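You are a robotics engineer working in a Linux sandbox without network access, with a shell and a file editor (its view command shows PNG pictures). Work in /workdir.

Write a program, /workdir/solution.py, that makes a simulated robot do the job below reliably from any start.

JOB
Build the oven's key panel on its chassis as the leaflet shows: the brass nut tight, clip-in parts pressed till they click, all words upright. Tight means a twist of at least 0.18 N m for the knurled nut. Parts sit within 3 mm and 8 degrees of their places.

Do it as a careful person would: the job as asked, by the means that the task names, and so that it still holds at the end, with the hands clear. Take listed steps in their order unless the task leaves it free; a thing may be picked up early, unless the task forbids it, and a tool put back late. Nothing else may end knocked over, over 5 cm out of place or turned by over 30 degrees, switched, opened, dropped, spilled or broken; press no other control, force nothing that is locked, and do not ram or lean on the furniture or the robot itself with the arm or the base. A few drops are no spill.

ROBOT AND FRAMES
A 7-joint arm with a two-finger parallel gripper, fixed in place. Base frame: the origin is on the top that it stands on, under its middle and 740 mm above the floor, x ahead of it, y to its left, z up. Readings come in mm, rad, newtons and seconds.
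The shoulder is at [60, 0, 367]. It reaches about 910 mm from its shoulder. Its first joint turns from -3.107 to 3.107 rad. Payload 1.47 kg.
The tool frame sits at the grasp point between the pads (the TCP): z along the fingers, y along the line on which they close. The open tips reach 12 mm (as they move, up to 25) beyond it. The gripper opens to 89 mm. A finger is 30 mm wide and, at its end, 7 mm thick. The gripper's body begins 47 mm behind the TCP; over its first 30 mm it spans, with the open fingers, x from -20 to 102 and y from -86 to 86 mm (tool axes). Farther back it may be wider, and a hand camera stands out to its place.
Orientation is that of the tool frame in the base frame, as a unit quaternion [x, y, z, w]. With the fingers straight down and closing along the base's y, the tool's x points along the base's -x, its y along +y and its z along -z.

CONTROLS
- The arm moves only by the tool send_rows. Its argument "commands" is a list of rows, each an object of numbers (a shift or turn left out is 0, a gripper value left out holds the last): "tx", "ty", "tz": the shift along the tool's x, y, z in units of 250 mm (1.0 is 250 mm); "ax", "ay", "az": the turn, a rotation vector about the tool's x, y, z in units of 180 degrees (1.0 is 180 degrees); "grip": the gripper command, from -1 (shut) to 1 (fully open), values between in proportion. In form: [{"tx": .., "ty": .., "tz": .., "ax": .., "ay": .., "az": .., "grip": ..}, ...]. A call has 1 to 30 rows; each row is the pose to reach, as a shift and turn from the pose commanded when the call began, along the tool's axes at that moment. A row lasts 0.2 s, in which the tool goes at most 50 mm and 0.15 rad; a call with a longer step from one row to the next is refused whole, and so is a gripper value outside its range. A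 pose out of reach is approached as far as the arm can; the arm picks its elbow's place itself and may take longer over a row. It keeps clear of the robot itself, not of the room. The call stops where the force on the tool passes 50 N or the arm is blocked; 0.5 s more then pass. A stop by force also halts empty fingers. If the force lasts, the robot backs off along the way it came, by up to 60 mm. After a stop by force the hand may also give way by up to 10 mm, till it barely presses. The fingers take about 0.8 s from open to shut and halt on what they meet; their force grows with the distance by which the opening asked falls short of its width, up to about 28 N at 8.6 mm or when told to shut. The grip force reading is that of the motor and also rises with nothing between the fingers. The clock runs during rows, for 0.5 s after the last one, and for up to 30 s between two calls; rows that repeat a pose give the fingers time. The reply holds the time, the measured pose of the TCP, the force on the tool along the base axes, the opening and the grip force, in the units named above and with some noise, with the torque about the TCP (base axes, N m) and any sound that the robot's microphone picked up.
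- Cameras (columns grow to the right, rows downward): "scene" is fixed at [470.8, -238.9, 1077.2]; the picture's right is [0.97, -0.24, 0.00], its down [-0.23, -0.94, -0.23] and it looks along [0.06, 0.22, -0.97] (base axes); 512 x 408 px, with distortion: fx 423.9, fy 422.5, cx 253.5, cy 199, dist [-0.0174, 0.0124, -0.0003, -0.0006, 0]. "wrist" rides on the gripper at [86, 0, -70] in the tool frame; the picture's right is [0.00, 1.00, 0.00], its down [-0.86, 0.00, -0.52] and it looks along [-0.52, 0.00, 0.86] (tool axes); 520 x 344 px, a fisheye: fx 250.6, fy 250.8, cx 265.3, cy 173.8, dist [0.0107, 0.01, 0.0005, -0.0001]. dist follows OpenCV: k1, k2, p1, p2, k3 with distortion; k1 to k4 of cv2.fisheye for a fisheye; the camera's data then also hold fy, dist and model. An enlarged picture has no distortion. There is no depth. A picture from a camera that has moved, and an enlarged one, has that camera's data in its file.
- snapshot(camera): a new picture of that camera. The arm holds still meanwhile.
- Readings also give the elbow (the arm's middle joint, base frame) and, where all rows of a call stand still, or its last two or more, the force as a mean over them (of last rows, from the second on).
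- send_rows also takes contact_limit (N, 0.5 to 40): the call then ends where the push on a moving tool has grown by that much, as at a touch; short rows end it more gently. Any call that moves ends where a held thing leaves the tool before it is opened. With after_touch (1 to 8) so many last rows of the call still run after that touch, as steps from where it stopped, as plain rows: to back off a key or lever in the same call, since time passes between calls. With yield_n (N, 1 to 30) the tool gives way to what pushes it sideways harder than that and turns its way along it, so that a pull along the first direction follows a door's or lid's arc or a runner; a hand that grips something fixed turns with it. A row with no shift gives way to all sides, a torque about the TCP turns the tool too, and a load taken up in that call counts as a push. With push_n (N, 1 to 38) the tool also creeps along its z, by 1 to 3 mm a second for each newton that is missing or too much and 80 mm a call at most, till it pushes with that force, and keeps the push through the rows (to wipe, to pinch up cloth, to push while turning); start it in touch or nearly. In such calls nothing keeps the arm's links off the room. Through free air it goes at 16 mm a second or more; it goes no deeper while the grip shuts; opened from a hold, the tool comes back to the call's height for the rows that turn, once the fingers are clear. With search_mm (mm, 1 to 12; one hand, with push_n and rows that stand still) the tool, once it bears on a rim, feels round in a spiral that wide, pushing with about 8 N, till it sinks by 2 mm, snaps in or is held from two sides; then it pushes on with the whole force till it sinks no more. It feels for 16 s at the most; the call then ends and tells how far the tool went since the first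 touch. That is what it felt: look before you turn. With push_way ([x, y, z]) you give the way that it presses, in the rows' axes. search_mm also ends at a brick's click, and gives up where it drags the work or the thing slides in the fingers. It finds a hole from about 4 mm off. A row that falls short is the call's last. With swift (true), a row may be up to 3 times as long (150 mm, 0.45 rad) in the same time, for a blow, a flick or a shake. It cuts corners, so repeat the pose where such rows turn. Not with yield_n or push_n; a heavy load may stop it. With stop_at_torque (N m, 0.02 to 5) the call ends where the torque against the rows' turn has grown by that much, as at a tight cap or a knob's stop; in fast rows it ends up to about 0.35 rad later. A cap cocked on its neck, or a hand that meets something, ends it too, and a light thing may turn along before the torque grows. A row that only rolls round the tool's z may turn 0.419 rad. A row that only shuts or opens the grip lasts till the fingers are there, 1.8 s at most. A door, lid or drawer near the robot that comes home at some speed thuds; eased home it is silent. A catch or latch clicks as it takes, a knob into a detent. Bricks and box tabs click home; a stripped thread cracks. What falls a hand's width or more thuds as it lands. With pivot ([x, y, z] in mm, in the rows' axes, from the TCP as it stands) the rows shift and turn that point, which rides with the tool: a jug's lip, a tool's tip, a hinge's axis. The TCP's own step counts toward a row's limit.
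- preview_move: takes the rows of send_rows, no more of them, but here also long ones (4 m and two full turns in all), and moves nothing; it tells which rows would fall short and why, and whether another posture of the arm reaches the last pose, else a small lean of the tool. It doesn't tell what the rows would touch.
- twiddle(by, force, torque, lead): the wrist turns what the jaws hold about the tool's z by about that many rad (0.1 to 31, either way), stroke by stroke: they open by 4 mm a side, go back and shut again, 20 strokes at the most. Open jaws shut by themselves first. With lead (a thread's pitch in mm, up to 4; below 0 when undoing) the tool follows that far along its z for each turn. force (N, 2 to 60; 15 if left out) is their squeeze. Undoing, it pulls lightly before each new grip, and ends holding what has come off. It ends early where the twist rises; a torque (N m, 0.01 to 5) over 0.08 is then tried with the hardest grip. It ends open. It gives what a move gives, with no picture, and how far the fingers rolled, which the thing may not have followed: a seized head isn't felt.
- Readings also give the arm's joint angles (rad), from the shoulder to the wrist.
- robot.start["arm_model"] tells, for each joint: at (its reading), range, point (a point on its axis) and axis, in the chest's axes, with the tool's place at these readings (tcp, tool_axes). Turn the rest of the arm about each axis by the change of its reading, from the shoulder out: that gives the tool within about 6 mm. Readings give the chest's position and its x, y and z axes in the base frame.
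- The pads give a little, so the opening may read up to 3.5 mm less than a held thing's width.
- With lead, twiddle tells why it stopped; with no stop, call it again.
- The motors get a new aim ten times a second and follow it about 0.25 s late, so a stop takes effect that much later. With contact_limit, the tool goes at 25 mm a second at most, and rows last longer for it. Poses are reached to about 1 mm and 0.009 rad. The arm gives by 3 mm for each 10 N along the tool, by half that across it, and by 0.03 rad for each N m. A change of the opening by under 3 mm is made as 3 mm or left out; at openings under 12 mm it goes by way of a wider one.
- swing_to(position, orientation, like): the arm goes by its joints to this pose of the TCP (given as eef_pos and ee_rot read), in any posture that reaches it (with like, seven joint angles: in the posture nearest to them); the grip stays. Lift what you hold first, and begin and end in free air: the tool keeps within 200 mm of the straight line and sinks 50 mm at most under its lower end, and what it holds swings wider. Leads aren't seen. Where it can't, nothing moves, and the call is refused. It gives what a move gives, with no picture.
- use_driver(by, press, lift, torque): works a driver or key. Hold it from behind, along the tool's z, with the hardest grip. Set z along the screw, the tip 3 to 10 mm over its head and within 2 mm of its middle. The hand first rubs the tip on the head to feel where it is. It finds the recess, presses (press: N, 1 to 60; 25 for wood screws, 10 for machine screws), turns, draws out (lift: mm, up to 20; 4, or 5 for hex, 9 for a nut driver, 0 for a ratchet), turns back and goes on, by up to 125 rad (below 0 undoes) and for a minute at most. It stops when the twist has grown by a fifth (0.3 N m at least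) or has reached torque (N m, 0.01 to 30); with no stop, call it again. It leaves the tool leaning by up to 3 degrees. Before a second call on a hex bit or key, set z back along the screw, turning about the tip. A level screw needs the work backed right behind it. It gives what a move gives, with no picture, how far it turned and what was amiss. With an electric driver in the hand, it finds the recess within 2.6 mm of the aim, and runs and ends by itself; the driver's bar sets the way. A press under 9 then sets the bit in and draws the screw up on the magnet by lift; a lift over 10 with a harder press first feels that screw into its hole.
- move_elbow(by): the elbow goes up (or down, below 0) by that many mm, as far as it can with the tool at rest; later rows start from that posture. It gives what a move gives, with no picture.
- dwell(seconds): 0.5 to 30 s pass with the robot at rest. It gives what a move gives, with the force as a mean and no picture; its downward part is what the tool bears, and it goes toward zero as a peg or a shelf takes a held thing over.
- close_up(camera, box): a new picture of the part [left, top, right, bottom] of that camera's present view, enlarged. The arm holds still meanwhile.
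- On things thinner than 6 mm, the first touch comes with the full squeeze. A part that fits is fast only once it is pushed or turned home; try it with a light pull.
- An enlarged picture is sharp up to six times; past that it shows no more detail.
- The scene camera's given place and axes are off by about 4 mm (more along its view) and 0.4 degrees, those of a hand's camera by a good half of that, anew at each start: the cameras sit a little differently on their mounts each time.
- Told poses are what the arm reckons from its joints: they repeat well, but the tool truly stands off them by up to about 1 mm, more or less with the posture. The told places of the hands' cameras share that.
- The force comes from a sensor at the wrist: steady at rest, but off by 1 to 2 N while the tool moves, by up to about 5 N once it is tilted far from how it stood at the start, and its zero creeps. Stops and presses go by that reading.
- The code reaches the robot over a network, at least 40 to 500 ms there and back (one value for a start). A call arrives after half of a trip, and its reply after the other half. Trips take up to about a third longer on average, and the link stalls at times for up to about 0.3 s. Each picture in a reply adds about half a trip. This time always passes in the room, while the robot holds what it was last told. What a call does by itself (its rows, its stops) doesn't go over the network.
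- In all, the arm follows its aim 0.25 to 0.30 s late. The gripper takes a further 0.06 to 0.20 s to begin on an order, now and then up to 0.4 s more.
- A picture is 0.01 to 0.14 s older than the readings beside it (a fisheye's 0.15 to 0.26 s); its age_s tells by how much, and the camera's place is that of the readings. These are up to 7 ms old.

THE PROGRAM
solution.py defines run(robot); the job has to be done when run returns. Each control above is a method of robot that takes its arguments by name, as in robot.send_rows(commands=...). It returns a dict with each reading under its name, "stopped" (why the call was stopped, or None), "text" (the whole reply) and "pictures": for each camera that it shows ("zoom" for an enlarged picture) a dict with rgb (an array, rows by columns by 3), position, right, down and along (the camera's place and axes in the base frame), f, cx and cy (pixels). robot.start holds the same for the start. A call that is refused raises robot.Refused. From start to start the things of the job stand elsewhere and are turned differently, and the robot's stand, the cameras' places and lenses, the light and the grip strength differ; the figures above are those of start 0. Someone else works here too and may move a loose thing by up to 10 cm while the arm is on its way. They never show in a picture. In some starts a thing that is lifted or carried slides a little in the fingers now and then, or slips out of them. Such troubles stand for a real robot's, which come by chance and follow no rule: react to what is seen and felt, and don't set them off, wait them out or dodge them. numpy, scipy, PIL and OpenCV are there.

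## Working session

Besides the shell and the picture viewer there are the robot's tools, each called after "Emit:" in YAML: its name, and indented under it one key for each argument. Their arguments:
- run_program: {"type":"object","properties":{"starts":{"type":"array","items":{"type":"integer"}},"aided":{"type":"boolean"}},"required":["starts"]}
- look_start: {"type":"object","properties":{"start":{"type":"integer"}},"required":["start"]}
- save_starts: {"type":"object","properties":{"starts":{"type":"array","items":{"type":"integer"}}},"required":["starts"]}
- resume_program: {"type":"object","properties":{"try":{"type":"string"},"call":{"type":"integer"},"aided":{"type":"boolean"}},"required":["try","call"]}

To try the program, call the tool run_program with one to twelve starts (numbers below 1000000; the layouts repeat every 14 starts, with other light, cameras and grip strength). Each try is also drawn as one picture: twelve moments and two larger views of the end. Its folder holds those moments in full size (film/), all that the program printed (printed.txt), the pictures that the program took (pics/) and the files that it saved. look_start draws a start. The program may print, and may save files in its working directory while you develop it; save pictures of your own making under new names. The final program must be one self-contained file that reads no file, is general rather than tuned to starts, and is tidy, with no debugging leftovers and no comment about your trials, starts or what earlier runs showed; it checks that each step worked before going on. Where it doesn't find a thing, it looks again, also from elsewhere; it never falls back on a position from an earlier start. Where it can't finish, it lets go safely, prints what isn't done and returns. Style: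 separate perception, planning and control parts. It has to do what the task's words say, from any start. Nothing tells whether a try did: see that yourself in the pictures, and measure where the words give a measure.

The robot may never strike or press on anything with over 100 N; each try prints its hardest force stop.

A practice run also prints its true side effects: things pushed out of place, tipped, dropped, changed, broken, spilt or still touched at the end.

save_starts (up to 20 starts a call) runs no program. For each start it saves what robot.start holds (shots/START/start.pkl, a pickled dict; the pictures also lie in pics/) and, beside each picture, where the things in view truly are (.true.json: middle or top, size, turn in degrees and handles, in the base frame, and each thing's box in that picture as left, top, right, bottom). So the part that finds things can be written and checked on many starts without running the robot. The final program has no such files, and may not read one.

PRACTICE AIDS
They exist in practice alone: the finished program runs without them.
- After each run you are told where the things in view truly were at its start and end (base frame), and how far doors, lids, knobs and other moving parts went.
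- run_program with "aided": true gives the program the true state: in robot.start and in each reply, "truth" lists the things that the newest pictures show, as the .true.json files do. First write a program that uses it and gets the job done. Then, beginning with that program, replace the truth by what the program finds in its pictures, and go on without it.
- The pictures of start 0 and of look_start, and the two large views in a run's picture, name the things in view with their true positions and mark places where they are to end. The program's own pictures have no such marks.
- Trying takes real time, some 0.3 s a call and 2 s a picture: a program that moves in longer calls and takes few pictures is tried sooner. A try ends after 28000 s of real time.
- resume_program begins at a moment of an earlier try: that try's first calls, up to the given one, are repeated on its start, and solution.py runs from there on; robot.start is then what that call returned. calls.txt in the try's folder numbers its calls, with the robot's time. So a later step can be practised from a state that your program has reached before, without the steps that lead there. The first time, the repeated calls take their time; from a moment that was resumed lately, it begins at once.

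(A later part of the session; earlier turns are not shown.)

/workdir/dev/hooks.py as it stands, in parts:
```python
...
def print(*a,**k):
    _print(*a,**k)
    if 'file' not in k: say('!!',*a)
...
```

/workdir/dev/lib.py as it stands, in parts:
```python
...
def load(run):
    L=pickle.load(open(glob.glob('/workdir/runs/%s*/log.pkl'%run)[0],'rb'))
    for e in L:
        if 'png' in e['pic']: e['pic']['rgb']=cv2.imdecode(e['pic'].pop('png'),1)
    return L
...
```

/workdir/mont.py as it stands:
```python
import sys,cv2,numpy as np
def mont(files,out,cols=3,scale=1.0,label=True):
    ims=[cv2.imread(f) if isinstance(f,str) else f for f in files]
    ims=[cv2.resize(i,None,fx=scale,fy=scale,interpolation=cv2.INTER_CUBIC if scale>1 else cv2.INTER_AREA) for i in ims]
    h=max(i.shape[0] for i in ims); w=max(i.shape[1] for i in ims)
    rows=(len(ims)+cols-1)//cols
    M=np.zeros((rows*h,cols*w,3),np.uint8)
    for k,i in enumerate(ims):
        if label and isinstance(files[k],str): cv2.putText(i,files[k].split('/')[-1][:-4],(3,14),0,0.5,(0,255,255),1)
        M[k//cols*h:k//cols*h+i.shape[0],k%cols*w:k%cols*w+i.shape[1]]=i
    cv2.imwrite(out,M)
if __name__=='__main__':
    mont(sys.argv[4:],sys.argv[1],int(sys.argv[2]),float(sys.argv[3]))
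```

Emit:
run_program:
  starts: [42,43,44,45,46,47,48,49,50,51,53,54]
  aided: true

```text
start 42: the program ran to its end; ended at 797 s after 472 calls; force stops 0; side effects: none; picture: runs/018_start42/film.png
truly, at the start (base frame, mm): scale ring middle [666.0, -140.0, 4.0], turned -133.0 degrees; coil spring middle [357.0, 104.0, 7.0], turned -128.0 degrees; coil spring middle [382.0, -185.0, 7.0], turned 143.0 degrees; display board middle [437.0, 72.0, 8.0], turned 54.0 degrees; display cover middle [278.0, 84.0, 10.0], turned 118.0 degrees; switch board middle [224.0, -107.0, 6.0], turned 50.0 degrees; key frame middle [359.0, -79.0, 9.0], turned 104.0 degrees; thaw key cap middle [649.0, -8.0, 8.0], turned -150.0 degrees; power key cap middle [627.0, 183.0, 8.0], turned 52.0 degrees; timer key cap middle [784.0, 49.0, 8.0], turned -6.0 degrees; minus key cap middle [717.0, 50.0, 8.0], turned 141.0 degrees; plate key cap middle [437.0, -48.0, 8.0], turned -118.0 degrees; plus key cap middle [471.0, -68.0, 8.0], turned -94.0 degrees; round beeper middle [465.0, 4.0, 7.0], turned -56.0 degrees; knurled nut middle [774.0, -69.0, 5.0], turned -44.0 degrees; timer knob middle [748.0, 166.0, 11.0], turned -39.0 degrees
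truly, at the end (base frame, mm): scale ring middle [550.0, -27.0, 28.0], turned 167.0 degrees; display cover middle [550.0, 115.0, 34.0], turned 180.0 degrees; key frame middle [550.0, 47.0, 33.0], turned 180.0 degrees; thaw key cap middle [524.0, 62.0, 44.0], turned -180.0 degrees; power key cap middle [550.0, 62.0, 44.0], turned 180.0 degrees; timer key cap middle [576.0, 62.0, 44.0], turned 0.0 degrees; minus key cap middle [524.0, 33.0, 44.0], turned 180.0 degrees; plate key cap middle [550.0, 33.0, 44.0], turned 180.0 degrees; plus key cap middle [576.0, 33.0, 44.0], turned 0.0 degrees; round beeper middle [516.0, -1.0, 31.0], turned -56.0 degrees; timer knob middle [550.0, -27.0, 43.0], turned -39.0 degrees; stop key cap middle [525.0, -68.0, 33.0], turned 0.0 degrees; start key cap middle [575.0, -68.0, 33.0], turned 0.0 degrees; open button middle [550.0, -101.0, 33.0], turned 0.0 degrees; leaflet middle [510.0, 319.0, 133.0], turned 2.0 degrees
The key panel is built.

start 43: the program ran to its end; ended at 612 s after 343 calls; force stops 0; side effects: kp power on the floor; picture: runs/018_start43/film.png
truly, at the start (base frame, mm): scale ring middle [690.0, 50.0, 4.0], turned -49.0 degrees; coil spring middle [358.0, 26.0, 7.0], turned 109.0 degrees; display board middle [350.0, 145.0, 8.0], turned -58.0 degrees; display cover middle [148.0, 371.0, 10.0], turned 85.0 degrees; switch board middle [185.0, 196.0, 6.0], turned -120.0 degrees; key frame middle [261.0, 29.0, 9.0], turned -175.0 degrees; thaw key cap middle [630.0, 275.0, 8.0], turned 90.0 degrees; power key cap middle [412.0, -74.0, 8.0], turned -112.0 degrees; timer key cap middle [599.0, 107.0, 8.0], turned -108.0 degrees; minus key cap middle [688.0, -18.0, 8.0], turned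 156.0 degrees; plate key cap middle [539.0, 98.0, 8.0], turned -33.0 degrees; plus key cap middle [740.0, 288.0, 8.0], turned -169.0 degrees; round beeper middle [248.0, 175.0, 7.0], turned -82.0 degrees; knurled nut middle [788.0, 257.0, 5.0], turned 88.0 degrees; timer knob middle [783.0, 73.0, 11.0], turned 60.0 degrees; stop key cap middle [627.0, 60.0, 9.0], turned 124.0 degrees
truly, at the end (base frame, mm): scale ring middle [450.0, 73.0, 28.0], turned -139.0 degrees; display cover middle [450.0, 215.0, 34.0], turned 0.0 degrees; switch board middle [450.0, 147.0, 30.0], turned 180.0 degrees; key frame middle [450.0, 147.0, 33.0], turned 0.0 degrees; thaw key cap middle [424.0, 162.0, 44.0], turned 180.0 degrees; power key cap middle [660.0, -341.0, -733.0], turned 69.0 degrees; timer key cap middle [599.0, 107.0, 8.0], turned -108.0 degrees; minus key cap middle [688.0, -18.0, 8.0], turned 156.0 degrees; plate key cap middle [539.0, 98.0, 8.0], turned -33.0 degrees; plus key cap middle [740.0, 288.0, 8.0], turned -169.0 degrees; round beeper middle [416.0, 99.0, 31.0], turned -9.0 degrees; knurled nut middle [450.0, 73.0, 36.0], turned 88.0 degrees; timer knob middle [783.0, 73.0, 11.0], turned 60.0 degrees; stop key cap middle [627.0, 60.0, 9.0], turned 124.0 degrees; start key cap middle [651.0, 217.0, 9.0], turned -90.0 degrees; open button middle [232.0, 96.0, 9.0], turned -3.0 degrees
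key frame: it slid in the fingers
orange cap: the arm was stopped on its way: the held thing left the tool; the commanded pose is now the measured one
Stopped: it was not found
Not done: orange cap, yellow cap, white cap, purple cap, black cap, START key, STOP key, OPEN key, timer knob

start 44: the program ran to its end; ended at 558 s after 289 calls; force stops 0; side effects: kp frame is still touched; picture: runs/018_start44/film.png
truly, at the start (base frame, mm): scale ring middle [778.0, 80.0, 4.0], turned -127.0 degrees; coil spring middle [592.0, -25.0, 7.0], turned 79.0 degrees; coil spring middle [265.0, -105.0, 7.0], turned -132.0 degrees; display board middle [482.0, 227.0, 8.0], turned 178.0 degrees; display cover middle [286.0, 65.0, 10.0], turned 6.0 degrees; switch board middle [240.0, 167.0, 6.0], turned 166.0 degrees; key frame middle [192.0, -24.0, 9.0], turned 30.0 degrees; thaw key cap middle [611.0, 153.0, 8.0], turned -15.0 degrees; power key cap middle [351.0, 142.0, 8.0], turned -144.0 degrees; timer key cap middle [637.0, -87.0, 8.0], turned 142.0 degrees; minus key cap middle [621.0, 23.0, 8.0], turned 112.0 degrees; plate key cap middle [760.0, 190.0, 8.0], turned 144.0 degrees; plus key cap middle [583.0, 71.0, 8.0], turned 140.0 degrees; round beeper middle [423.0, 17.0, 7.0], turned -10.0 degrees; knurled nut middle [772.0, -70.0, 5.0], turned 146.0 degrees; timer knob middle [678.0, 232.0, 11.0], turned 163.0 degrees
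truly, at the end (base frame, mm): scale ring middle [500.0, 23.0, 28.0], turned 142.0 degrees; coil spring middle [488.0, -50.0, 31.0], turned 78.0 degrees; coil spring middle [513.0, -50.0, 31.0], turned 164.0 degrees; display board middle [500.0, 165.0, 32.0], turned 0.0 degrees; display cover middle [286.0, 65.0, 10.0], turned 6.0 degrees; switch board middle [500.0, 97.0, 30.0], turned 179.0 degrees; key frame middle [743.0, -35.0, 177.0], turned 60.0 degrees; thaw key cap middle [611.0, 153.0, 8.0], turned -15.0 degrees; power key cap middle [351.0, 142.0, 8.0], turned -144.0 degrees; timer key cap middle [637.0, -87.0, 8.0], turned 142.0 degrees; minus key cap middle [621.0, 23.0, 8.0], turned 112.0 degrees; plate key cap middle [760.0, 190.0, 8.0], turned 144.0 degrees; plus key cap middle [583.0, 71.0, 8.0], turned 140.0 degrees; round beeper middle [466.0, 49.0, 31.0], turned 4.0 degrees; knurled nut middle [500.0, 23.0, 36.0], turned 102.0 degrees; timer knob middle [678.0, 232.0, 11.0], turned 163.0 degrees
switch board: it slid in the fingers
key frame: no free spot was found to set it down
Stopped: no free spot was found to set it down
Not done: key frame, display cover, blue cap, orange cap, yellow cap, white cap, purple cap, black cap, START key, STOP key, OPEN key, timer knob

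start 45: the program ran to its end; ended at 886 s after 554 calls; force stops 0; side effects: none; picture: runs/018_start45/film.png
truly, at the start (base frame, mm): scale ring middle [636.0, 56.0, 4.0], turned -14.0 degrees; coil spring middle [330.0, 130.0, 7.0], turned -94.0 degrees; coil spring middle [528.0, 102.0, 7.0], turned -89.0 degrees; display board middle [167.0, -26.0, 8.0], turned -180.0 degrees; display cover middle [157.0, 258.0, 10.0], turned -77.0 degrees; switch board middle [162.0, 120.0, 6.0], turned -134.0 degrees; key frame middle [277.0, 253.0, 9.0], turned -63.0 degrees; thaw key cap middle [352.0, 198.0, 8.0], turned 34.0 degrees; power key cap middle [735.0, 52.0, 8.0], turned 42.0 degrees; timer key cap middle [605.0, 211.0, 8.0], turned -92.0 degrees; minus key cap middle [681.0, 183.0, 8.0], turned 17.0 degrees; plate key cap middle [438.0, 308.0, 8.0], turned -106.0 degrees; plus key cap middle [747.0, 160.0, 8.0], turned 15.0 degrees; round beeper middle [234.0, -45.0, 7.0], turned -156.0 degrees; knurled nut middle [754.0, 274.0, 5.0], turned -170.0 degrees; timer knob middle [574.0, -55.0, 11.0], turned -117.0 degrees
truly, at the end (base frame, mm): scale ring middle [450.0, 73.0, 28.0], turned -89.0 degrees; display cover middle [450.0, 215.0, 34.0], turned -180.0 degrees; key frame middle [450.0, 147.0, 33.0], turned 0.0 degrees; thaw key cap middle [424.0, 162.0, 44.0], turned 0.0 degrees; power key cap middle [450.0, 161.0, 44.0], turned 0.0 degrees; timer key cap middle [476.0, 162.0, 44.0], turned 0.0 degrees; minus key cap middle [424.0, 132.0, 44.0], turned 0.0 degrees; plate key cap middle [450.0, 132.0, 44.0], turned 1.0 degrees; plus key cap middle [476.0, 132.0, 44.0], turned 0.0 degrees; round beeper middle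 [416.0, 99.0, 31.0], turned 114.0 degrees; timer knob middle [450.0, 73.0, 43.0], turned -132.0 degrees; stop key cap middle [425.0, 32.0, 33.0], turned 0.0 degrees; start key cap middle [475.0, 32.0, 33.0], turned 0.0 degrees; open button middle [450.0, -1.0, 33.0], turned 0.0 degrees; leaflet middle [441.0, 453.0, 133.0], turned -1.0 degrees
The key panel is built.

start 46: the program ran to its end; ended at 970 s after 577 calls; force stops 0; side effects: none; picture: runs/018_start46/film.png
truly, at the start (base frame, mm): scale ring middle [305.0, -63.0, 4.0], turned -76.0 degrees; coil spring middle [408.0, 120.0, 7.0], turned 35.0 degrees; coil spring middle [277.0, -158.0, 7.0], turned -96.0 degrees; display board middle [323.0, 122.0, 8.0], turned -83.0 degrees; display cover middle [375.0, 16.0, 10.0], turned 179.0 degrees; switch board middle [177.0, 184.0, 6.0], turned -130.0 degrees; key frame middle [220.0, 39.0, 9.0], turned 97.0 degrees; thaw key cap middle [771.0, 2.0, 8.0], turned 77.0 degrees; power key cap middle [772.0, 57.0, 8.0], turned -110.0 degrees; timer key cap middle [847.0, 3.0, 8.0], turned -72.0 degrees; minus key cap middle [741.0, 163.0, 8.0], turned -131.0 degrees; plate key cap middle [800.0, -138.0, 8.0], turned -73.0 degrees; plus key cap middle [673.0, -152.0, 8.0], turned -141.0 degrees; round beeper middle [599.0, -62.0, 7.0], turned -109.0 degrees; knurled nut middle [583.0, 196.0, 5.0], turned -146.0 degrees; timer knob middle [680.0, -38.0, 11.0], turned 68.0 degrees
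truly, at the end (base frame, mm): scale ring middle [500.0, -27.0, 28.0], turned -166.0 degrees; display cover middle [500.0, 115.0, 34.0], turned 180.0 degrees; key frame middle [500.0, 47.0, 33.0], turned 0.0 degrees; thaw key cap middle [474.0, 62.0, 44.0], turned 180.0 degrees; power key cap middle [500.0, 62.0, 44.0], turned 0.0 degrees; timer key cap middle [526.0, 62.0, 44.0], turned -180.0 degrees; minus key cap middle [474.0, 33.0, 44.0], turned -180.0 degrees; plate key cap middle [500.0, 33.0, 44.0], turned 0.0 degrees; plus key cap middle [526.0, 33.0, 44.0], turned -180.0 degrees; round beeper middle [466.0, -1.0, 31.0], turned -88.0 degrees; knurled nut middle [500.0, -27.0, 36.0], turned 172.0 degrees; timer knob middle [680.0, -38.0, 11.0], turned 68.0 degrees; stop key cap middle [475.0, -68.0, 33.0], turned 0.0 degrees; start key cap middle [525.0, -68.0, 33.0], turned 0.0 degrees; open button middle [366.0, -189.0, 9.0], turned -179.0 degrees; key layout card middle [892.0, 266.0, 89.0], turned -30.0 degrees
OPEN key: it was not found
OPEN key: it was not found
OPEN key: it was not found
OPEN key: it was not found
OPEN key: it was not found
Stopped: it could not be fitted
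Not done: OPEN key, timer knob

start 47: the program ran to its end; ended at 158 s after 92 calls; force stops 0; side effects: none; picture: runs/018_start47/film.png
truly, at the start (base frame, mm): scale ring middle [748.0, -48.0, 4.0], turned 136.0 degrees; coil spring middle [157.0, -139.0, 7.0], turned -148.0 degrees; coil spring middle [541.0, -79.0, 7.0], turned 174.0 degrees; display board middle [180.0, 237.0, 8.0], turned -34.0 degrees; display cover middle [282.0, 19.0, 10.0], turned -174.0 degrees; switch board middle [252.0, 99.0, 6.0], turned -160.0 degrees; key frame middle [277.0, -87.0, 9.0], turned -127.0 degrees; thaw key cap middle [743.0, 16.0, 8.0], turned 121.0 degrees; power key cap middle [357.0, -132.0, 8.0], turned -145.0 degrees; timer key cap middle [588.0, -6.0, 8.0], turned 32.0 degrees; minus key cap middle [584.0, -49.0, 8.0], turned 164.0 degrees; plate key cap middle [333.0, 91.0, 8.0], turned -60.0 degrees; plus key cap middle [653.0, 42.0, 8.0], turned 95.0 degrees; round beeper middle [447.0, -183.0, 7.0], turned -2.0 degrees; knurled nut middle [596.0, 96.0, 5.0], turned 144.0 degrees; timer knob middle [841.0, -149.0, 11.0], turned 105.0 degrees
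truly, at the end (base frame, mm): scale ring middle [748.0, -48.0, 4.0], turned 136.0 degrees; coil spring middle [157.0, -139.0, 7.0], turned -148.0 degrees; coil spring middle [541.0, -79.0, 7.0], turned 174.0 degrees; display board middle [180.0, 237.0, 8.0], turned -34.0 degrees; display cover middle [282.0, 19.0, 10.0], turned -174.0 degrees; switch board middle [450.0, 47.0, 30.0], turned -180.0 degrees; key frame middle [277.0, -87.0, 9.0], turned -127.0 degrees; thaw key cap middle [743.0, 16.0, 8.0], turned 121.0 degrees; power key cap middle [357.0, -132.0, 8.0], turned -145.0 degrees; timer key cap middle [588.0, -6.0, 8.0], turned 32.0 degrees; minus key cap middle [584.0, -49.0, 8.0], turned 164.0 degrees; plate key cap middle [333.0, 91.0, 8.0], turned -60.0 degrees; plus key cap middle [653.0, 42.0, 8.0], turned 95.0 degrees; round beeper middle [416.0, -1.0, 31.0], turned 75.0 degrees; knurled nut middle [596.0, 96.0, 5.0], turned 144.0 degrees; timer knob middle [841.0, -149.0, 11.0], turned 105.0 degrees
display board: no clear way was found
display board: no clear way was found
display board: no clear way was found
display board: no clear way was found
display board: no clear way was found
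Stopped: it could not be fitted
Not done: display board, scale ring, left spring, right spring, knurled nut, key frame, display cover, blue cap, orange cap, yellow cap, white cap, purple cap, black cap, START key, STOP key, OPEN key, timer knob

start 48: the program ran to its end; ended at 893 s after 504 calls; force stops 0; side effects: none; picture: runs/018_start48/film.png
truly, at the start (base frame, mm): scale ring middle [598.0, -28.0, 4.0], turned 61.0 degrees; coil spring middle [324.0, 43.0, 7.0], turned 176.0 degrees; coil spring middle [173.0, 48.0, 7.0], turned -152.0 degrees; display board middle [457.0, 285.0, 8.0], turned 177.0 degrees; display cover middle [189.0, 179.0, 10.0], turned -135.0 degrees; switch board middle [301.0, 190.0, 6.0], turned 156.0 degrees; key frame middle [312.0, -29.0, 9.0], turned -148.0 degrees; thaw key cap middle [688.0, 110.0, 8.0], turned -44.0 degrees; power key cap middle [804.0, 299.0, 8.0], turned -93.0 degrees; timer key cap middle [599.0, 197.0, 8.0], turned -18.0 degrees; minus key cap middle [707.0, 56.0, 8.0], turned -112.0 degrees; plate key cap middle [804.0, 206.0, 8.0], turned -155.0 degrees; plus key cap middle [760.0, 97.0, 8.0], turned -129.0 degrees; round beeper middle [403.0, -80.0, 7.0], turned -180.0 degrees; knurled nut middle [559.0, 271.0, 5.0], turned 4.0 degrees; timer knob middle [708.0, 200.0, 11.0], turned -31.0 degrees
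truly, at the end (base frame, mm): scale ring middle [500.0, 73.0, 28.0], turned -13.0 degrees; display cover middle [500.0, 215.0, 34.0], turned 180.0 degrees; key frame middle [500.0, 147.0, 33.0], turned -180.0 degrees; thaw key cap middle [474.0, 162.0, 44.0], turned 0.0 degrees; power key cap middle [500.0, 162.0, 44.0], turned 180.0 degrees; timer key cap middle [526.0, 162.0, 44.0], turned 0.0 degrees; minus key cap middle [474.0, 133.0, 44.0], turned -180.0 degrees; plate key cap middle [500.0, 132.0, 44.0], turned -180.0 degrees; plus key cap middle [526.0, 132.0, 44.0], turned -180.0 degrees; round beeper middle [466.0, 99.0, 31.0], turned 136.0 degrees; timer knob middle [500.0, 73.0, 43.0], turned 14.0 degrees; stop key cap middle [475.0, 32.0, 33.0], turned 0.0 degrees; start key cap middle [525.0, 32.0, 33.0], turned 0.0 degrees; open button middle [500.0, -1.0, 33.0], turned 0.0 degrees; leaflet middle [427.0, 419.0, 133.0], turned 1.0 degrees
left spring: the arm was stopped on its way: the held thing left the tool; the commanded pose is now the measured one
white cap: the arm was stopped on its way: the held thing left the tool; the commanded pose is now the measured one
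The key panel is built.

start 49: the program ran to its end; ended at 145 s after 91 calls; force stops 0; side effects: none; picture: runs/018_start49/film.png
truly, at the start (base frame, mm): scale ring middle [664.0, -10.0, 4.0], turned -110.0 degrees; coil spring middle [403.0, 161.0, 7.0], turned 172.0 degrees; coil spring middle [516.0, 227.0, 7.0], turned 101.0 degrees; display board middle [322.0, 6.0, 8.0], turned -40.0 degrees; display cover middle [264.0, 214.0, 10.0], turned 46.0 degrees; switch board middle [295.0, 111.0, 6.0], turned -80.0 degrees; key frame middle [174.0, -46.0, 9.0], turned 6.0 degrees; thaw key cap middle [765.0, 65.0, 8.0], turned -92.0 degrees; power key cap middle [589.0, -87.0, 8.0], turned 67.0 degrees; timer key cap middle [597.0, 123.0, 8.0], turned -32.0 degrees; minus key cap middle [755.0, 24.0, 8.0], turned -147.0 degrees; plate key cap middle [625.0, 49.0, 8.0], turned -18.0 degrees; plus key cap middle [400.0, 83.0, 8.0], turned 24.0 degrees; round beeper middle [275.0, -65.0, 7.0], turned 101.0 degrees; knurled nut middle [745.0, 154.0, 5.0], turned -169.0 degrees; timer knob middle [682.0, 152.0, 11.0], turned 179.0 degrees
truly, at the end (base frame, mm): scale ring middle [664.0, -10.0, 4.0], turned -110.0 degrees; coil spring middle [403.0, 161.0, 7.0], turned 172.0 degrees; coil spring middle [516.0, 227.0, 7.0], turned 101.0 degrees; display board middle [322.0, 6.0, 8.0], turned -40.0 degrees; display cover middle [264.0, 214.0, 10.0], turned 46.0 degrees; switch board middle [295.0, 111.0, 6.0], turned -80.0 degrees; key frame middle [174.0, -46.0, 9.0], turned 6.0 degrees; thaw key cap middle [765.0, 65.0, 8.0], turned -92.0 degrees; power key cap middle [589.0, -87.0, 8.0], turned 67.0 degrees; timer key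 cap middle [597.0, 123.0, 8.0], turned -32.0 degrees; minus key cap middle [755.0, 24.0, 8.0], turned -147.0 degrees; plate key cap middle [625.0, 49.0, 8.0], turned -18.0 degrees; plus key cap middle [400.0, 83.0, 8.0], turned 24.0 degrees; round beeper middle [445.0, -55.0, 19.0], turned 175.0 degrees; knurled nut middle [745.0, 154.0, 5.0], turned -169.0 degrees; timer knob middle [682.0, 152.0, 11.0], turned 179.0 degrees
beeper: the arm was stopped on its way: the held thing left the tool; the commanded pose is now the measured one
Stopped: it was not found
Not done: beeper, switch board, display board, scale ring, left spring, right spring, knurled nut, key frame, display cover, blue cap, orange cap, yellow cap, white cap, purple cap, black cap, START key, STOP key, OPEN key, timer knob

start 50: the program ran to its end; ended at 1018 s after 650 calls; force stops 0; side effects: none; picture: runs/018_start50/film.png
truly, at the start (base frame, mm): scale ring middle [861.0, 30.0, 4.0], turned 84.0 degrees; coil spring middle [598.0, 247.0, 7.0], turned -44.0 degrees; coil spring middle [242.0, 66.0, 7.0], turned -180.0 degrees; display board middle [410.0, 32.0, 8.0], turned -113.0 degrees; display cover middle [222.0, 147.0, 10.0], turned -6.0 degrees; switch board middle [379.0, -65.0, 6.0], turned -127.0 degrees; key frame middle [217.0, 268.0, 9.0], turned -148.0 degrees; thaw key cap middle [502.0, 245.0, 8.0], turned 13.0 degrees; power key cap middle [748.0, 100.0, 8.0], turned 105.0 degrees; timer key cap middle [642.0, 278.0, 8.0], turned -24.0 degrees; minus key cap middle [822.0, 127.0, 8.0], turned -17.0 degrees; plate key cap middle [676.0, -60.0, 8.0], turned 85.0 degrees; plus key cap middle [775.0, 25.0, 8.0], turned -155.0 degrees;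 round beeper middle [353.0, -133.0, 7.0], turned 16.0 degrees; knurled nut middle [711.0, 42.0, 5.0], turned 32.0 degrees; timer knob middle [660.0, 117.0, 11.0], turned 70.0 degrees
truly, at the end (base frame, mm): scale ring middle [550.0, 23.0, 28.0], turned 8.0 degrees; display cover middle [550.0, 165.0, 34.0], turned 0.0 degrees; key frame middle [550.0, 97.0, 33.0], turned 180.0 degrees; thaw key cap middle [524.0, 111.0, 44.0], turned 0.0 degrees; power key cap middle [550.0, 111.0, 44.0], turned 180.0 degrees; timer key cap middle [576.0, 112.0, 44.0], turned 0.0 degrees; minus key cap middle [524.0, 83.0, 44.0], turned 0.0 degrees; plate key cap middle [550.0, 82.0, 44.0], turned -180.0 degrees; plus key cap middle [576.0, 82.0, 44.0], turned -180.0 degrees; round beeper middle [516.0, 49.0, 31.0], turned 15.0 degrees; timer knob middle [550.0, 23.0, 43.0], turned 71.0 degrees; stop key cap middle [525.0, -18.0, 32.0], turned 0.0 degrees; start key cap middle [575.0, -18.0, 33.0], turned 0.0 degrees; open button middle [550.0, -51.0, 33.0], turned 0.0 degrees; leaflet middle [525.0, 414.0, 133.0], turned 2.0 degrees
display board: it slid in the fingers
display cover: it slid in the fingers
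display cover: it slid in the fingers
display cover: it slid in the fingers
black cap: the arm was stopped on its way: the held thing left the tool; the commanded pose is now the measured one
START key: it could not be taken
START key: it could not be taken
STOP key: the arm was stopped on its way: the held thing left the tool; the commanded pose is now the measured one
The key panel is built.

start 51: the program ran to its end; ended at 1291 s after 803 calls; force stops 0; side effects: none; picture: runs/018_start51/film.png
truly, at the start (base frame, mm): scale ring middle [742.0, 180.0, 4.0], turned 160.0 degrees; coil spring middle [214.0, 212.0, 7.0], turned -117.0 degrees; coil spring middle [294.0, 61.0, 7.0], turned 71.0 degrees; display board middle [380.0, 216.0, 8.0], turned -18.0 degrees; display cover middle [242.0, 291.0, 10.0], turned 14.0 degrees; switch board middle [413.0, 124.0, 6.0], turned 55.0 degrees; key frame middle [285.0, 162.0, 9.0], turned -99.0 degrees; thaw key cap middle [774.0, -23.0, 8.0], turned 48.0 degrees; power key cap middle [436.0, -42.0, 8.0], turned -42.0 degrees; timer key cap middle [568.0, -47.0, 8.0], turned -71.0 degrees; minus key cap middle [813.0, 27.0, 8.0], turned 88.0 degrees; plate key cap middle [772.0, 301.0, 8.0], turned 168.0 degrees; plus key cap middle [726.0, -9.0, 8.0], turned -169.0 degrees; round beeper middle [489.0, 269.0, 7.0], turned 169.0 degrees; knurled nut middle [821.0, 167.0, 5.0], turned -43.0 degrees; timer knob middle [741.0, 55.0, 11.0], turned -76.0 degrees
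truly, at the end (base frame, mm): scale ring middle [550.0, 73.0, 28.0], turned 145.0 degrees; display cover middle [550.0, 215.0, 34.0], turned 0.0 degrees; key frame middle [550.0, 147.0, 33.0], turned 0.0 degrees; thaw key cap middle [524.0, 161.0, 44.0], turned 180.0 degrees; power key cap middle [550.0, 162.0, 44.0], turned 0.0 degrees; timer key cap middle [576.0, 161.0, 44.0], turned 0.0 degrees; minus key cap middle [524.0, 132.0, 44.0], turned 0.0 degrees; plate key cap middle [550.0, 133.0, 44.0], turned 180.0 degrees; plus key cap middle [576.0, 132.0, 44.0], turned -180.0 degrees; round beeper middle [516.0, 99.0, 31.0], turned 79.0 degrees; timer knob middle [550.0, 73.0, 43.0], turned -32.0 degrees; stop key cap middle [525.0, 32.0, 33.0], turned 0.0 degrees; start key cap middle [575.0, 32.0, 33.0], turned 0.0 degrees; open button middle [550.0, -1.0, 33.0], turned 0.0 degrees; leaflet middle [526.0, 444.0, 133.0], turned -2.0 degrees
left spring: it could not be taken
left spring: it could not be taken
left spring: it could not be taken
left spring: it could not be taken
right spring: it slid in the fingers
The key panel is built.

start 53: the program ran to its end; ended at 219 s after 148 calls; force stops 0; side effects: none; picture: runs/018_start53/film.png
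truly, at the start (base frame, mm): scale ring middle [853.0, -190.0, 4.0], turned 0.0 degrees; coil spring middle [224.0, -150.0, 7.0], turned -128.0 degrees; coil spring middle [189.0, -288.0, 7.0], turned 120.0 degrees; display board middle [91.0, -253.0, 8.0], turned -109.0 degrees; display cover middle [272.0, -92.0, 10.0], turned -171.0 degrees; switch board middle [418.0, -373.0, 6.0], turned 82.0 degrees; key frame middle [267.0, -211.0, 9.0], turned -175.0 degrees; thaw key cap middle [784.0, -299.0, 8.0], turned -22.0 degrees; power key cap middle [700.0, -266.0, 8.0], turned -84.0 degrees; timer key cap middle [469.0, -24.0, 8.0], turned -151.0 degrees; minus key cap middle [664.0, -53.0, 8.0], turned 83.0 degrees; plate key cap middle [529.0, -132.0, 8.0], turned 89.0 degrees; plus key cap middle [703.0, -159.0, 8.0], turned -92.0 degrees; round beeper middle [672.0, -329.0, 7.0], turned 57.0 degrees; knurled nut middle [791.0, -248.0, 5.0], turned -97.0 degrees; timer knob middle [584.0, -163.0, 11.0], turned -135.0 degrees
truly, at the end (base frame, mm): scale ring middle [853.0, -190.0, 4.0], turned 0.0 degrees; coil spring middle [224.0, -150.0, 7.0], turned -128.0 degrees; coil spring middle [189.0, -288.0, 7.0], turned 120.0 degrees; display board middle [91.0, -253.0, 8.0], turned -109.0 degrees; display cover middle [272.0, -92.0, 10.0], turned -171.0 degrees; switch board middle [418.0, -373.0, 6.0], turned 82.0 degrees; key frame middle [267.0, -211.0, 9.0], turned -175.0 degrees; thaw key cap middle [784.0, -299.0, 8.0], turned -22.0 degrees; power key cap middle [700.0, -266.0, 8.0], turned -84.0 degrees; timer key cap middle [469.0, -24.0, 8.0], turned -151.0 degrees; minus key cap middle [664.0, -53.0, 8.0], turned 83.0 degrees; plate key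 cap middle [529.0, -132.0, 8.0], turned 89.0 degrees; plus key cap middle [703.0, -159.0, 8.0], turned -92.0 degrees; round beeper middle [416.0, -201.0, 31.0], turned 42.0 degrees; knurled nut middle [791.0, -248.0, 5.0], turned -97.0 degrees; timer knob middle [584.0, -163.0, 11.0], turned -135.0 degrees
switch board: it was not found
switch board: it was not found
switch board: it was not found
switch board: it was not found
switch board: it was not found
Stopped: it could not be fitted
Not done: switch board, display board, scale ring, left spring, right spring, knurled nut, key frame, display cover, blue cap, orange cap, yellow cap, white cap, purple cap, black cap, START key, STOP key, OPEN key, timer knob

start 54: the program ran to its end; ended at 932 s after 469 calls; force stops 0; side effects: none; picture: runs/018_start54/film.png
truly, at the start (base frame, mm): scale ring middle [867.0, 112.0, 4.0], turned -121.0 degrees; coil spring middle [259.0, 270.0, 7.0], turned 33.0 degrees; coil spring middle [515.0, -55.0, 7.0], turned -174.0 degrees; display board middle [247.0, 66.0, 8.0], turned -57.0 degrees; display cover middle [354.0, 256.0, 10.0], turned -38.0 degrees; switch board middle [353.0, 66.0, 6.0], turned 177.0 degrees; key frame middle [211.0, -45.0, 9.0], turned -77.0 degrees; thaw key cap middle [639.0, 165.0, 8.0], turned 132.0 degrees; power key cap middle [599.0, 33.0, 8.0], turned 15.0 degrees; timer key cap middle [607.0, -73.0, 8.0], turned -173.0 degrees; minus key cap middle [656.0, 293.0, 8.0], turned 173.0 degrees; plate key cap middle [750.0, 290.0, 8.0], turned -132.0 degrees; plus key cap middle [687.0, -46.0, 8.0], turned 52.0 degrees; round beeper middle [151.0, 29.0, 7.0], turned -157.0 degrees; knurled nut middle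 [689.0, 33.0, 5.0], turned 12.0 degrees; timer knob middle [716.0, 147.0, 11.0], turned -171.0 degrees
truly, at the end (base frame, mm): scale ring middle [500.0, 73.0, 28.0], turned -61.0 degrees; display cover middle [500.0, 215.0, 34.0], turned 0.0 degrees; key frame middle [500.0, 147.0, 33.0], turned 0.0 degrees; thaw key cap middle [474.0, 162.0, 44.0], turned -180.0 degrees; power key cap middle [500.0, 162.0, 44.0], turned 0.0 degrees; timer key cap middle [526.0, 162.0, 44.0], turned -180.0 degrees; minus key cap middle [474.0, 133.0, 44.0], turned -180.0 degrees; plate key cap middle [500.0, 133.0, 44.0], turned -180.0 degrees; plus key cap middle [526.0, 133.0, 44.0], turned 0.0 degrees; round beeper middle [466.0, 99.0, 31.0], turned -36.0 degrees; timer knob middle [500.0, 73.0, 43.0], turned 129.0 degrees; stop key cap middle [475.0, 32.0, 33.0], turned 0.0 degrees; start key cap middle [525.0, 32.0, 33.0], turned 0.0 degrees; open button middle [500.0, -1.0, 33.0], turned 0.0 degrees; leaflet middle [507.0, 453.0, 133.0], turned -4.0 degrees
display board: the arm was stopped on its way: the held thing left the tool; the commanded pose is now the measured one
The key panel is built.
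```

```bash
cd /workdir
for s in 43 48 49 50 54; do echo "== $s"; grep -B3 -A4 "held thing left" runs/018_start$s/trace.txt | grep -v '^!!' | cut -c1-210 | head -24; done
```

```text
== 43
317 send_rows take/close_on t=585.7 p=[412.2, -73.6, 35.2] F=[0.1, -0.4, 0.2] T=[0.06, 0.02, 0.01] o=14.0 g=28 
318 close_up #62 take/close_on orange cap
319 send_rows take/close_on t=587.2 p=[411.9, -73.1, 115.1] F=[0.1, -0.6, -0.3] T=[0.1, 0.02, 0.0] o=14.0 g=28 
320 swing_to  travel/swing t=588.9 p=[445.6, 20.6, 127.7] F=[0.1, 0.8, 0.1] T=[-0.05, 0.02, -0.02] o=0.0 g=22 STOP ['stopped: the held thing left the tool; the commanded pose is now the measured one']
321 send_rows recover t=589.7 p=[445.6, 16.2, 131.9] F=[0.3, -0.2, -0.2] T=[0.03, 0.06, -0.01] o=0.0 g=22 ['heard: thud, thud']
322 send_rows recover/look_for t=591.7 p=[445.4, 16.3, 131.7] F=[0.3, -0.2, -0.2] T=[0.03, 0.05, -0.01] o=88.8 g=0 
323 swing_to  travel/swing t=593.8 p=[446.1, 17.1, 326.6] F=[0.3, 0.1, 0.5] T=[-0.02, 0.09, -0.01] o=88.8 g=0 
324 dwell     go/rest t=594.8 p=[446.3, 17.1, 326.3] F=[0.5, 0.1, 0.6] T=[-0.02, 0.11, -0.01] o=88.8 g=0 
== 48
127 send_rows take/close_on t=193.3 p=[323.2, 43.0, 32.0] F=[0.3, -0.5, -0.4] T=[0.06, 0.05, 0.0] o=11.2 g=28 
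128 close_up #32 take/close_on left spring
129 send_rows take/close_on t=195.1 p=[322.5, 43.5, 111.6] F=[0.7, 0.1, -0.3] T=[-0.02, 0.09, -0.01] o=11.2 g=27 
130 swing_to  travel/swing t=196.6 p=[394.4, 32.4, 123.2] F=[-0.6, -0.4, 0.1] T=[0.06, -0.09, -0.02] o=0.0 g=22 STOP ['heard: thud', 'stopped: the held thing left the tool; the commanded pose is now the measure
131 send_rows recover t=197.5 p=[393.2, 32.8, 130.1] F=[0.6, -0.5, 0.2] T=[0.07, 0.08, -0.01] o=0.0 g=22 
132 send_rows recover/look_for t=199.2 p=[393.1, 32.8, 129.8] F=[0.5, -0.4, 0.1] T=[0.05, 0.07, -0.01] o=88.8 g=0 
133 swing_to  travel/swing t=201.0 p=[393.2, 32.8, 326.2] F=[0.3, -0.4, -0.5] T=[0.05, 0.03, 0.01] o=88.8 g=0 
134 dwell     go/rest t=202.2 p=[393.6, 32.9, 326.0] F=[0.4, -0.4, -0.6] T=[0.05, 0.03, 0.02] o=88.8 g=0 
--
338 send_rows take/close_on t=646.1 p=[706.3, 55.5, 34.9] F=[0.3, 0.0, 0.6] T=[-0.02, 0.04, 0.0] o=14.0 g=28 
339 close_up #70 take/close_on white cap
340 send_rows take/close_on t=648.0 p=[706.2, 55.8, 114.5] F=[0.9, -0.3, 0.1] T=[0.03, 0.12, -0.02] o=14.0 g=28 
341 swing_to  travel/swing t=649.7 p=[629.7, 102.9, 135.3] F=[1.1, 1.4, -0.1] T=[-0.13, 0.15, 0.0] o=0.0 g=22 STOP ['stopped: the held thing left the tool; the commanded pose is now the measured one']
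342 send_rows recover t=650.7 p=[630.7, 100.7, 140.6] F=[1.0, -0.2, -0.2] T=[0.01, 0.16, -0.01] o=0.0 g=22 
343 send_rows recover/look_for t=652.6 p=[630.8, 100.4, 140.3] F=[0.9, -0.2, -0.1] T=[0.01, 0.14, -0.02] o=88.8 g=0 
344 swing_to  travel/swing t=654.4 p=[630.8, 100.5, 326.1] F=[0.5, 0.0, -0.6] T=[-0.02, 0.05, -0.01] o=88.8 g=0 
345 dwell     go/rest t=655.6 p=[631.0, 100.7, 325.9] F=[0.4, 0.0, -0.5] T=[-0.02, 0.04, -0.01] o=88.8 g=0 
== 49
 65 send_rows take/close_on t=105.9 p=[301.6, -61.1, 31.5] F=[0.2, 0.0, -0.2] T=[-0.01, 0.03, -0.02] o=14.0 g=28 
 66 close_up #19 take/close_on beeper
 67 send_rows take/close_on t=107.6 p=[301.0, -61.2, 111.4] F=[0.0, -0.1, -0.7] T=[0.02, 0.0, -0.02] o=14.0 g=27 
 68 swing_to  travel/swing t=109.5 p=[465.4, 49.4, 130.5] F=[0.2, 0.1, -0.4] T=[-0.02, 0.02, -0.02] o=0.0 g=23 STOP ['stopped: the held thing left the tool; the commanded pose is now the measured one']
 69 send_rows recover t=110.3 p=[464.8, 48.8, 135.4] F=[0.2, 0.0, -0.3] T=[0.0, 0.02, -0.04] o=0.0 g=23 
 70 send_rows recover/look_for t=112.1 p=[465.0, 48.7, 135.2] F=[0.1, 0.1, -0.3] T=[-0.02, 0.01, -0.04] o=88.8 g=0 
 71 swing_to  travel/swing t=113.6 p=[465.8, 49.0, 327.3] F=[-0.8, -0.6, -1.2] T=[0.07, -0.14, -0.02] o=88.8 g=0 
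 72 dwell     go/rest t=114.7 p=[466.2, 48.7, 327.1] F=[-1.0, -0.4, -1.2] T=[0.04, -0.17, -0.03] o=88.8 g=0 
== 50
437 send_rows take/close_on t=730.4 p=[772.4, 23.0, 30.0] F=[0.5, -0.5, 0.3] T=[0.06, 0.11, 0.04] o=23.9 g=0 
438 send_rows take/close_on t=731.6 p=[772.4, 23.2, 29.9] F=[0.6, -0.5, 0.4] T=[0.07, 0.12, 0.04] o=14.1 g=28 
439 send_rows take/close_on t=733.2 p=[757.0, 15.8, 106.9] F=[0.8, -0.2, -0.1] T=[0.03, 0.14, 0.04] o=14.1 g=28 
440 swing_to  travel/swing t=735.0 p=[658.8, 27.7, 103.0] F=[0.7, -0.3, 0.7] T=[0.04, 0.15, 0.03] o=0.0 g=22 STOP ['stopped: the held thing left the tool; the commanded pose is now the measured one']
441 send_rows recover t=736.0 p=[658.0, 28.1, 129.1] F=[0.6, -0.5, 0.3] T=[0.06, 0.13, 0.04] o=0.0 g=22 
442 send_rows recover/look_for t=737.7 p=[658.4, 28.1, 129.4] F=[0.5, 0.0, 0.4] T=[0.01, 0.11, 0.02] o=88.9 g=0 
443 swing_to  travel/swing t=738.9 p=[658.6, 28.0, 326.5] F=[0.3, -0.4, 0.6] T=[0.06, 0.09, 0.03] o=88.9 g=0 
444 dwell     go/rest t=740.0 p=[658.7, 28.5, 326.1] F=[0.7, -0.4, 0.3] T=[0.05, 0.14, 0.03] o=88.9 g=0 
--
567 send_rows take/close_on t=901.2 p=[768.4, -44.6, 34.9] F=[0.6, -0.4, 0.1] T=[0.05, 0.1, 0.01] o=16.0 g=27 
568 close_up #116 take/close_on STOP key
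569 send_rows take/close_on t=902.9 p=[767.7, -44.7, 114.1] F=[1.1, -0.3, 0.3] T=[0.04, 0.17, 0.0] o=16.0 g=28 
570 swing_to  travel/swing t=904.2 p=[749.8, -41.0, 121.1] F=[0.7, 0.5, -0.6] T=[-0.09, 0.1, 0.02] o=0.0 g=22 STOP ['stopped: the held thing left the tool; the commanded pose is now the measured one']
571 send_rows recover t=905.1 p=[750.9, -41.2, 130.4] F=[0.8, -0.3, 0.2] T=[0.05, 0.13, 0.02] o=0.0 g=22 
572 send_rows recover/look_for t=906.9 p=[750.9, -41.3, 130.0] F=[0.9, 0.2, 0.1] T=[-0.02, 0.15, 0.01] o=88.9 g=0 
573 swing_to  travel/swing t=908.4 p=[740.5, -41.4, 325.8] F=[0.8, -0.2, 0.3] T=[0.02, 0.13, 0.02] o=88.9 g=0 
574 dwell     go/rest t=909.4 p=[740.8, -41.3, 326.6] F=[1.1, -0.2, 0.0] T=[0.02, 0.17, 0.02] o=88.9 g=0 
== 54
 95 send_rows take/close_on t=179.0 p=[243.1, 63.6, 23.9] F=[-0.1, 0.2, 0.3] T=[-0.03, -0.02, 0.01] o=75.6 g=0 
 96 send_rows take/close_on t=181.0 p=[243.0, 63.6, 24.2] F=[-0.3, 0.3, 0.3] T=[-0.05, -0.05, 0.01] o=65.9 g=27 
 97 send_rows take/close_on t=182.7 p=[254.9, 71.2, 103.3] F=[-0.3, 0.1, -0.3] T=[-0.02, -0.04, 0.0] o=65.9 g=28 
 98 swing_to  travel/swing t=184.7 p=[337.8, 73.8, 98.9] F=[-0.8, -0.5, 0.5] T=[0.04, -0.1, 0.02] o=33.2 g=2 STOP ['stopped: the held thing left the tool; the commanded pose is now the measured one']
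 99 send_rows recover t=186.2 p=[337.1, 74.0, 129.2] F=[-0.2, 0.2, -0.1] T=[-0.04, -0.03, 0.01] o=0.0 g=20 
100 send_rows recover/look_for t=188.1 p=[337.4, 74.0, 129.2] F=[-0.3, 0.0, -0.1] T=[-0.01, -0.05, 0.01] o=88.7 g=0 
101 swing_to  travel/swing t=190.6 p=[337.9, 74.5, 325.6] F=[-0.6, 0.0, -0.2] T=[-0.01, -0.1, 0.01] o=88.7 g=0 
102 dwell     go/rest t=192.0 p=[338.1, 74.4, 325.6] F=[-0.6, -0.1, -0.3] T=[0.0, -0.12, 0.01] o=88.7 g=0 
```

```bash
cd /workdir && for s in 48 50 54; do echo "== $s"; grep -A22 "held thing left" runs/018_start$s/trace.txt | grep -E 'look_for |sight|grasp|survey|!!|heard' | cut -c1-170; done; python3 - <<'EOF'
exec(open('/workdir/dev/lib.py').read())
L=load('018_start49')
print(L[-1]['truth'][:2] if L[-1]['truth'] else None)
for e in L[18:]:
    print(e['n'],e['tag'],[t for t in (e['truth'] or []) if 'beeper' in str(t)])
EOF
```

```text
== 48
130 swing_to  travel/swing t=196.6 p=[394.4, 32.4, 123.2] F=[-0.6, -0.4, 0.1] T=[0.06, -0.09, -0.02] o=0.0 g=22 STOP ['heard: thud', 'stopped: the held thing left the too
!! left spring: the arm was stopped on its way: the held thing left the tool; the commanded pose is now the measured one
132 send_rows recover/look_for t=199.2 p=[393.1, 32.8, 129.8] F=[0.5, -0.4, 0.1] T=[0.05, 0.07, -0.01] o=88.8 g=0 
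look_for left spring [366.06  46.46  -0.02]
139 close_up #34 take/sight left spring
  sight left spring  q 0.56 True [-0.46  0.42] 0.0 at [365.59  46.88  -0.02]
grasp left spring direct True cost 0.1 open 21 [ 0.15  0.02  0.    2.82 -0.    0.3   0.68]
!! white cap: the arm was stopped on its way: the held thing left the tool; the commanded pose is now the measured one
343 send_rows recover/look_for t=652.6 p=[630.8, 100.4, 140.3] F=[0.9, -0.2, -0.1] T=[0.01, 0.14, -0.02] o=88.8 g=0 
look_for white cap [654.27  92.05   0.02]
350 close_up #72 take/sight white cap
  sight white cap  q 0.75 True [-0.8   0.11] 0.2 at [653.47  92.16   0.02]
grasp white cap direct True cost 0.1 open 24 [ 0.15  0.72  0.    1.66 -0.    0.76 -0.7 ]
== 50
!! black cap: the arm was stopped on its way: the held thing left the tool; the commanded pose is now the measured one
442 send_rows recover/look_for t=737.7 p=[658.4, 28.1, 129.4] F=[0.5, 0.0, 0.4] T=[0.01, 0.11, 0.02] o=88.9 g=0 
look_for black cap [696.43  19.76   0.01]
449 close_up #90 take/sight black cap
  sight black cap  q 0.68 True [-0.83  0.54] 1.1 at [695.61  20.31   0.01]
grasp black cap direct True cost 0.0 open 24 [ 0.03  0.83  0.    1.46 -0.    0.85  0.27]
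!! STOP key: the arm was stopped on its way: the held thing left the tool; the commanded pose is now the measured one
572 send_rows recover/look_for t=906.9 p=[750.9, -41.3, 130.0] F=[0.9, 0.2, 0.1] T=[-0.02, 0.15, 0.01] o=88.9 g=0 
look_for STOP key [750.5  -25.58  -0.  ]
579 close_up #118 take/sight STOP key
  sight STOP key  q 0.49 False [-0.09  0.06] -179.4 at [750.41 -25.52  -0.  ]
583 close_up #119 take/sight STOP key
  sight STOP key  q 0.58 False [1.05 0.12] -0.2 at [751.46 -25.4   -0.  ]
grasp STOP key direct True cost 0.0 open 26 [-0.04  1.06  0.    1.04 -0.    1.04 -0.84]
== 54
!! display board: the arm was stopped on its way: the held thing left the tool; the commanded pose is now the measured one
100 send_rows recover/look_for t=188.1 p=[337.4, 74.0, 129.2] F=[-0.3, 0.0, -0.1] T=[-0.01, -0.05, 0.01] o=88.7 g=0 
look_for display board [323.79  79.83  -0.01]
107 close_up #26 take/sight display board
  sight display board  q 0.78 True [-0.93 -0.73] -0.1 at [322.87  79.09  -0.01]
grasp display board direct True cost 0.1 open 38 [ 0.29 -0.05  0.    2.94  0.    0.25  0.54]
[{'name': 'scale ring', 'centre': [664.0, -10.0, 4.0], 'size': [46.0, 46.0, 8.0], 'yaw': -110.0, 'tilt': 0, 'foot_top_z': [0.0, 8.0]}, {'name': 'coil spring', 'centre': [403.0, 161.0, 7.0], 'size': [11.0, 11.0, 14.0], 'yaw': 172.0, 'tilt': 0, 'foot_top_z': [0.0, 14.0]}]
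63 take/sight beeper [{'name': 'round beeper', 'centre': [301.0, -61.0, 7.0], 'size': [14.0, 14.0, 13.0], 'yaw': 150.0, 'tilt': 0, 'foot_top_z': [0.0, 13.0]}]
66 take/close_on beeper [{'name': 'round beeper', 'centre': [301.0, -61.0, 7.0], 'size': [14.0, 14.0, 13.0], 'yaw': 150.0, 'tilt': 0, 'foot_top_z': [0.0, 13.0]}]
73 look_for/scan beeper [{'name': 'round beeper', 'centre': [445.0, -55.0, 19.0], 'size': [14.0, 14.0, 13.0], 'yaw': 175.0, 'tilt': 90, 'foot_top_z': [11.0, 27.0]}]
77 survey/scan beeper [{'name': 'round beeper', 'centre': [445.0, -55.0, 19.0], 'size': [14.0, 14.0, 13.0], 'yaw': 175.0, 'tilt': 90, 'foot_top_z': [11.0, 27.0]}]
78 survey/scan beeper [{'name': 'round beeper', 'centre': [445.0, -55.0, 19.0], 'size': [14.0, 14.0, 13.0], 'yaw': 175.0, 'tilt': 90, 'foot_top_z': [11.0, 27.0]}]
81 survey/scan beeper [{'name': 'round beeper', 'centre': [445.0, -55.0, 19.0], 'size': [14.0, 14.0, 13.0], 'yaw': 175.0, 'tilt': 90, 'foot_top_z': [11.0, 27.0]}]
82 survey/scan beeper [{'name': 'round beeper', 'centre': [445.0, -55.0, 19.0], 'size': [14.0, 14.0, 13.0], 'yaw': 175.0, 'tilt': 90, 'foot_top_z': [11.0, 27.0]}]
85 survey/scan beeper [{'name': 'round beeper', 'centre': [445.0, -55.0, 19.0], 'size': [14.0, 14.0, 13.0], 'yaw': 175.0, 'tilt': 90, 'foot_top_z': [11.0, 27.0]}]
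86 survey/scan beeper [{'name': 'round beeper', 'centre': [445.0, -55.0, 19.0], 'size': [14.0, 14.0, 13.0], 'yaw': 175.0, 'tilt': 90, 'foot_top_z': [11.0, 27.0]}]
89 survey/scan beeper [{'name': 'round beeper', 'centre': [445.0, -55.0, 19.0], 'size': [14.0, 14.0, 13.0], 'yaw': 175.0, 'tilt': 90, 'foot_top_z': [11.0, 27.0]}]
90 survey/scan beeper [{'name': 'round beeper', 'centre': [445.0, -55.0, 19.0], 'size': [14.0, 14.0, 13.0], 'yaw': 175.0, 'tilt': 90, 'foot_top_z': [11.0, 27.0]}]
```

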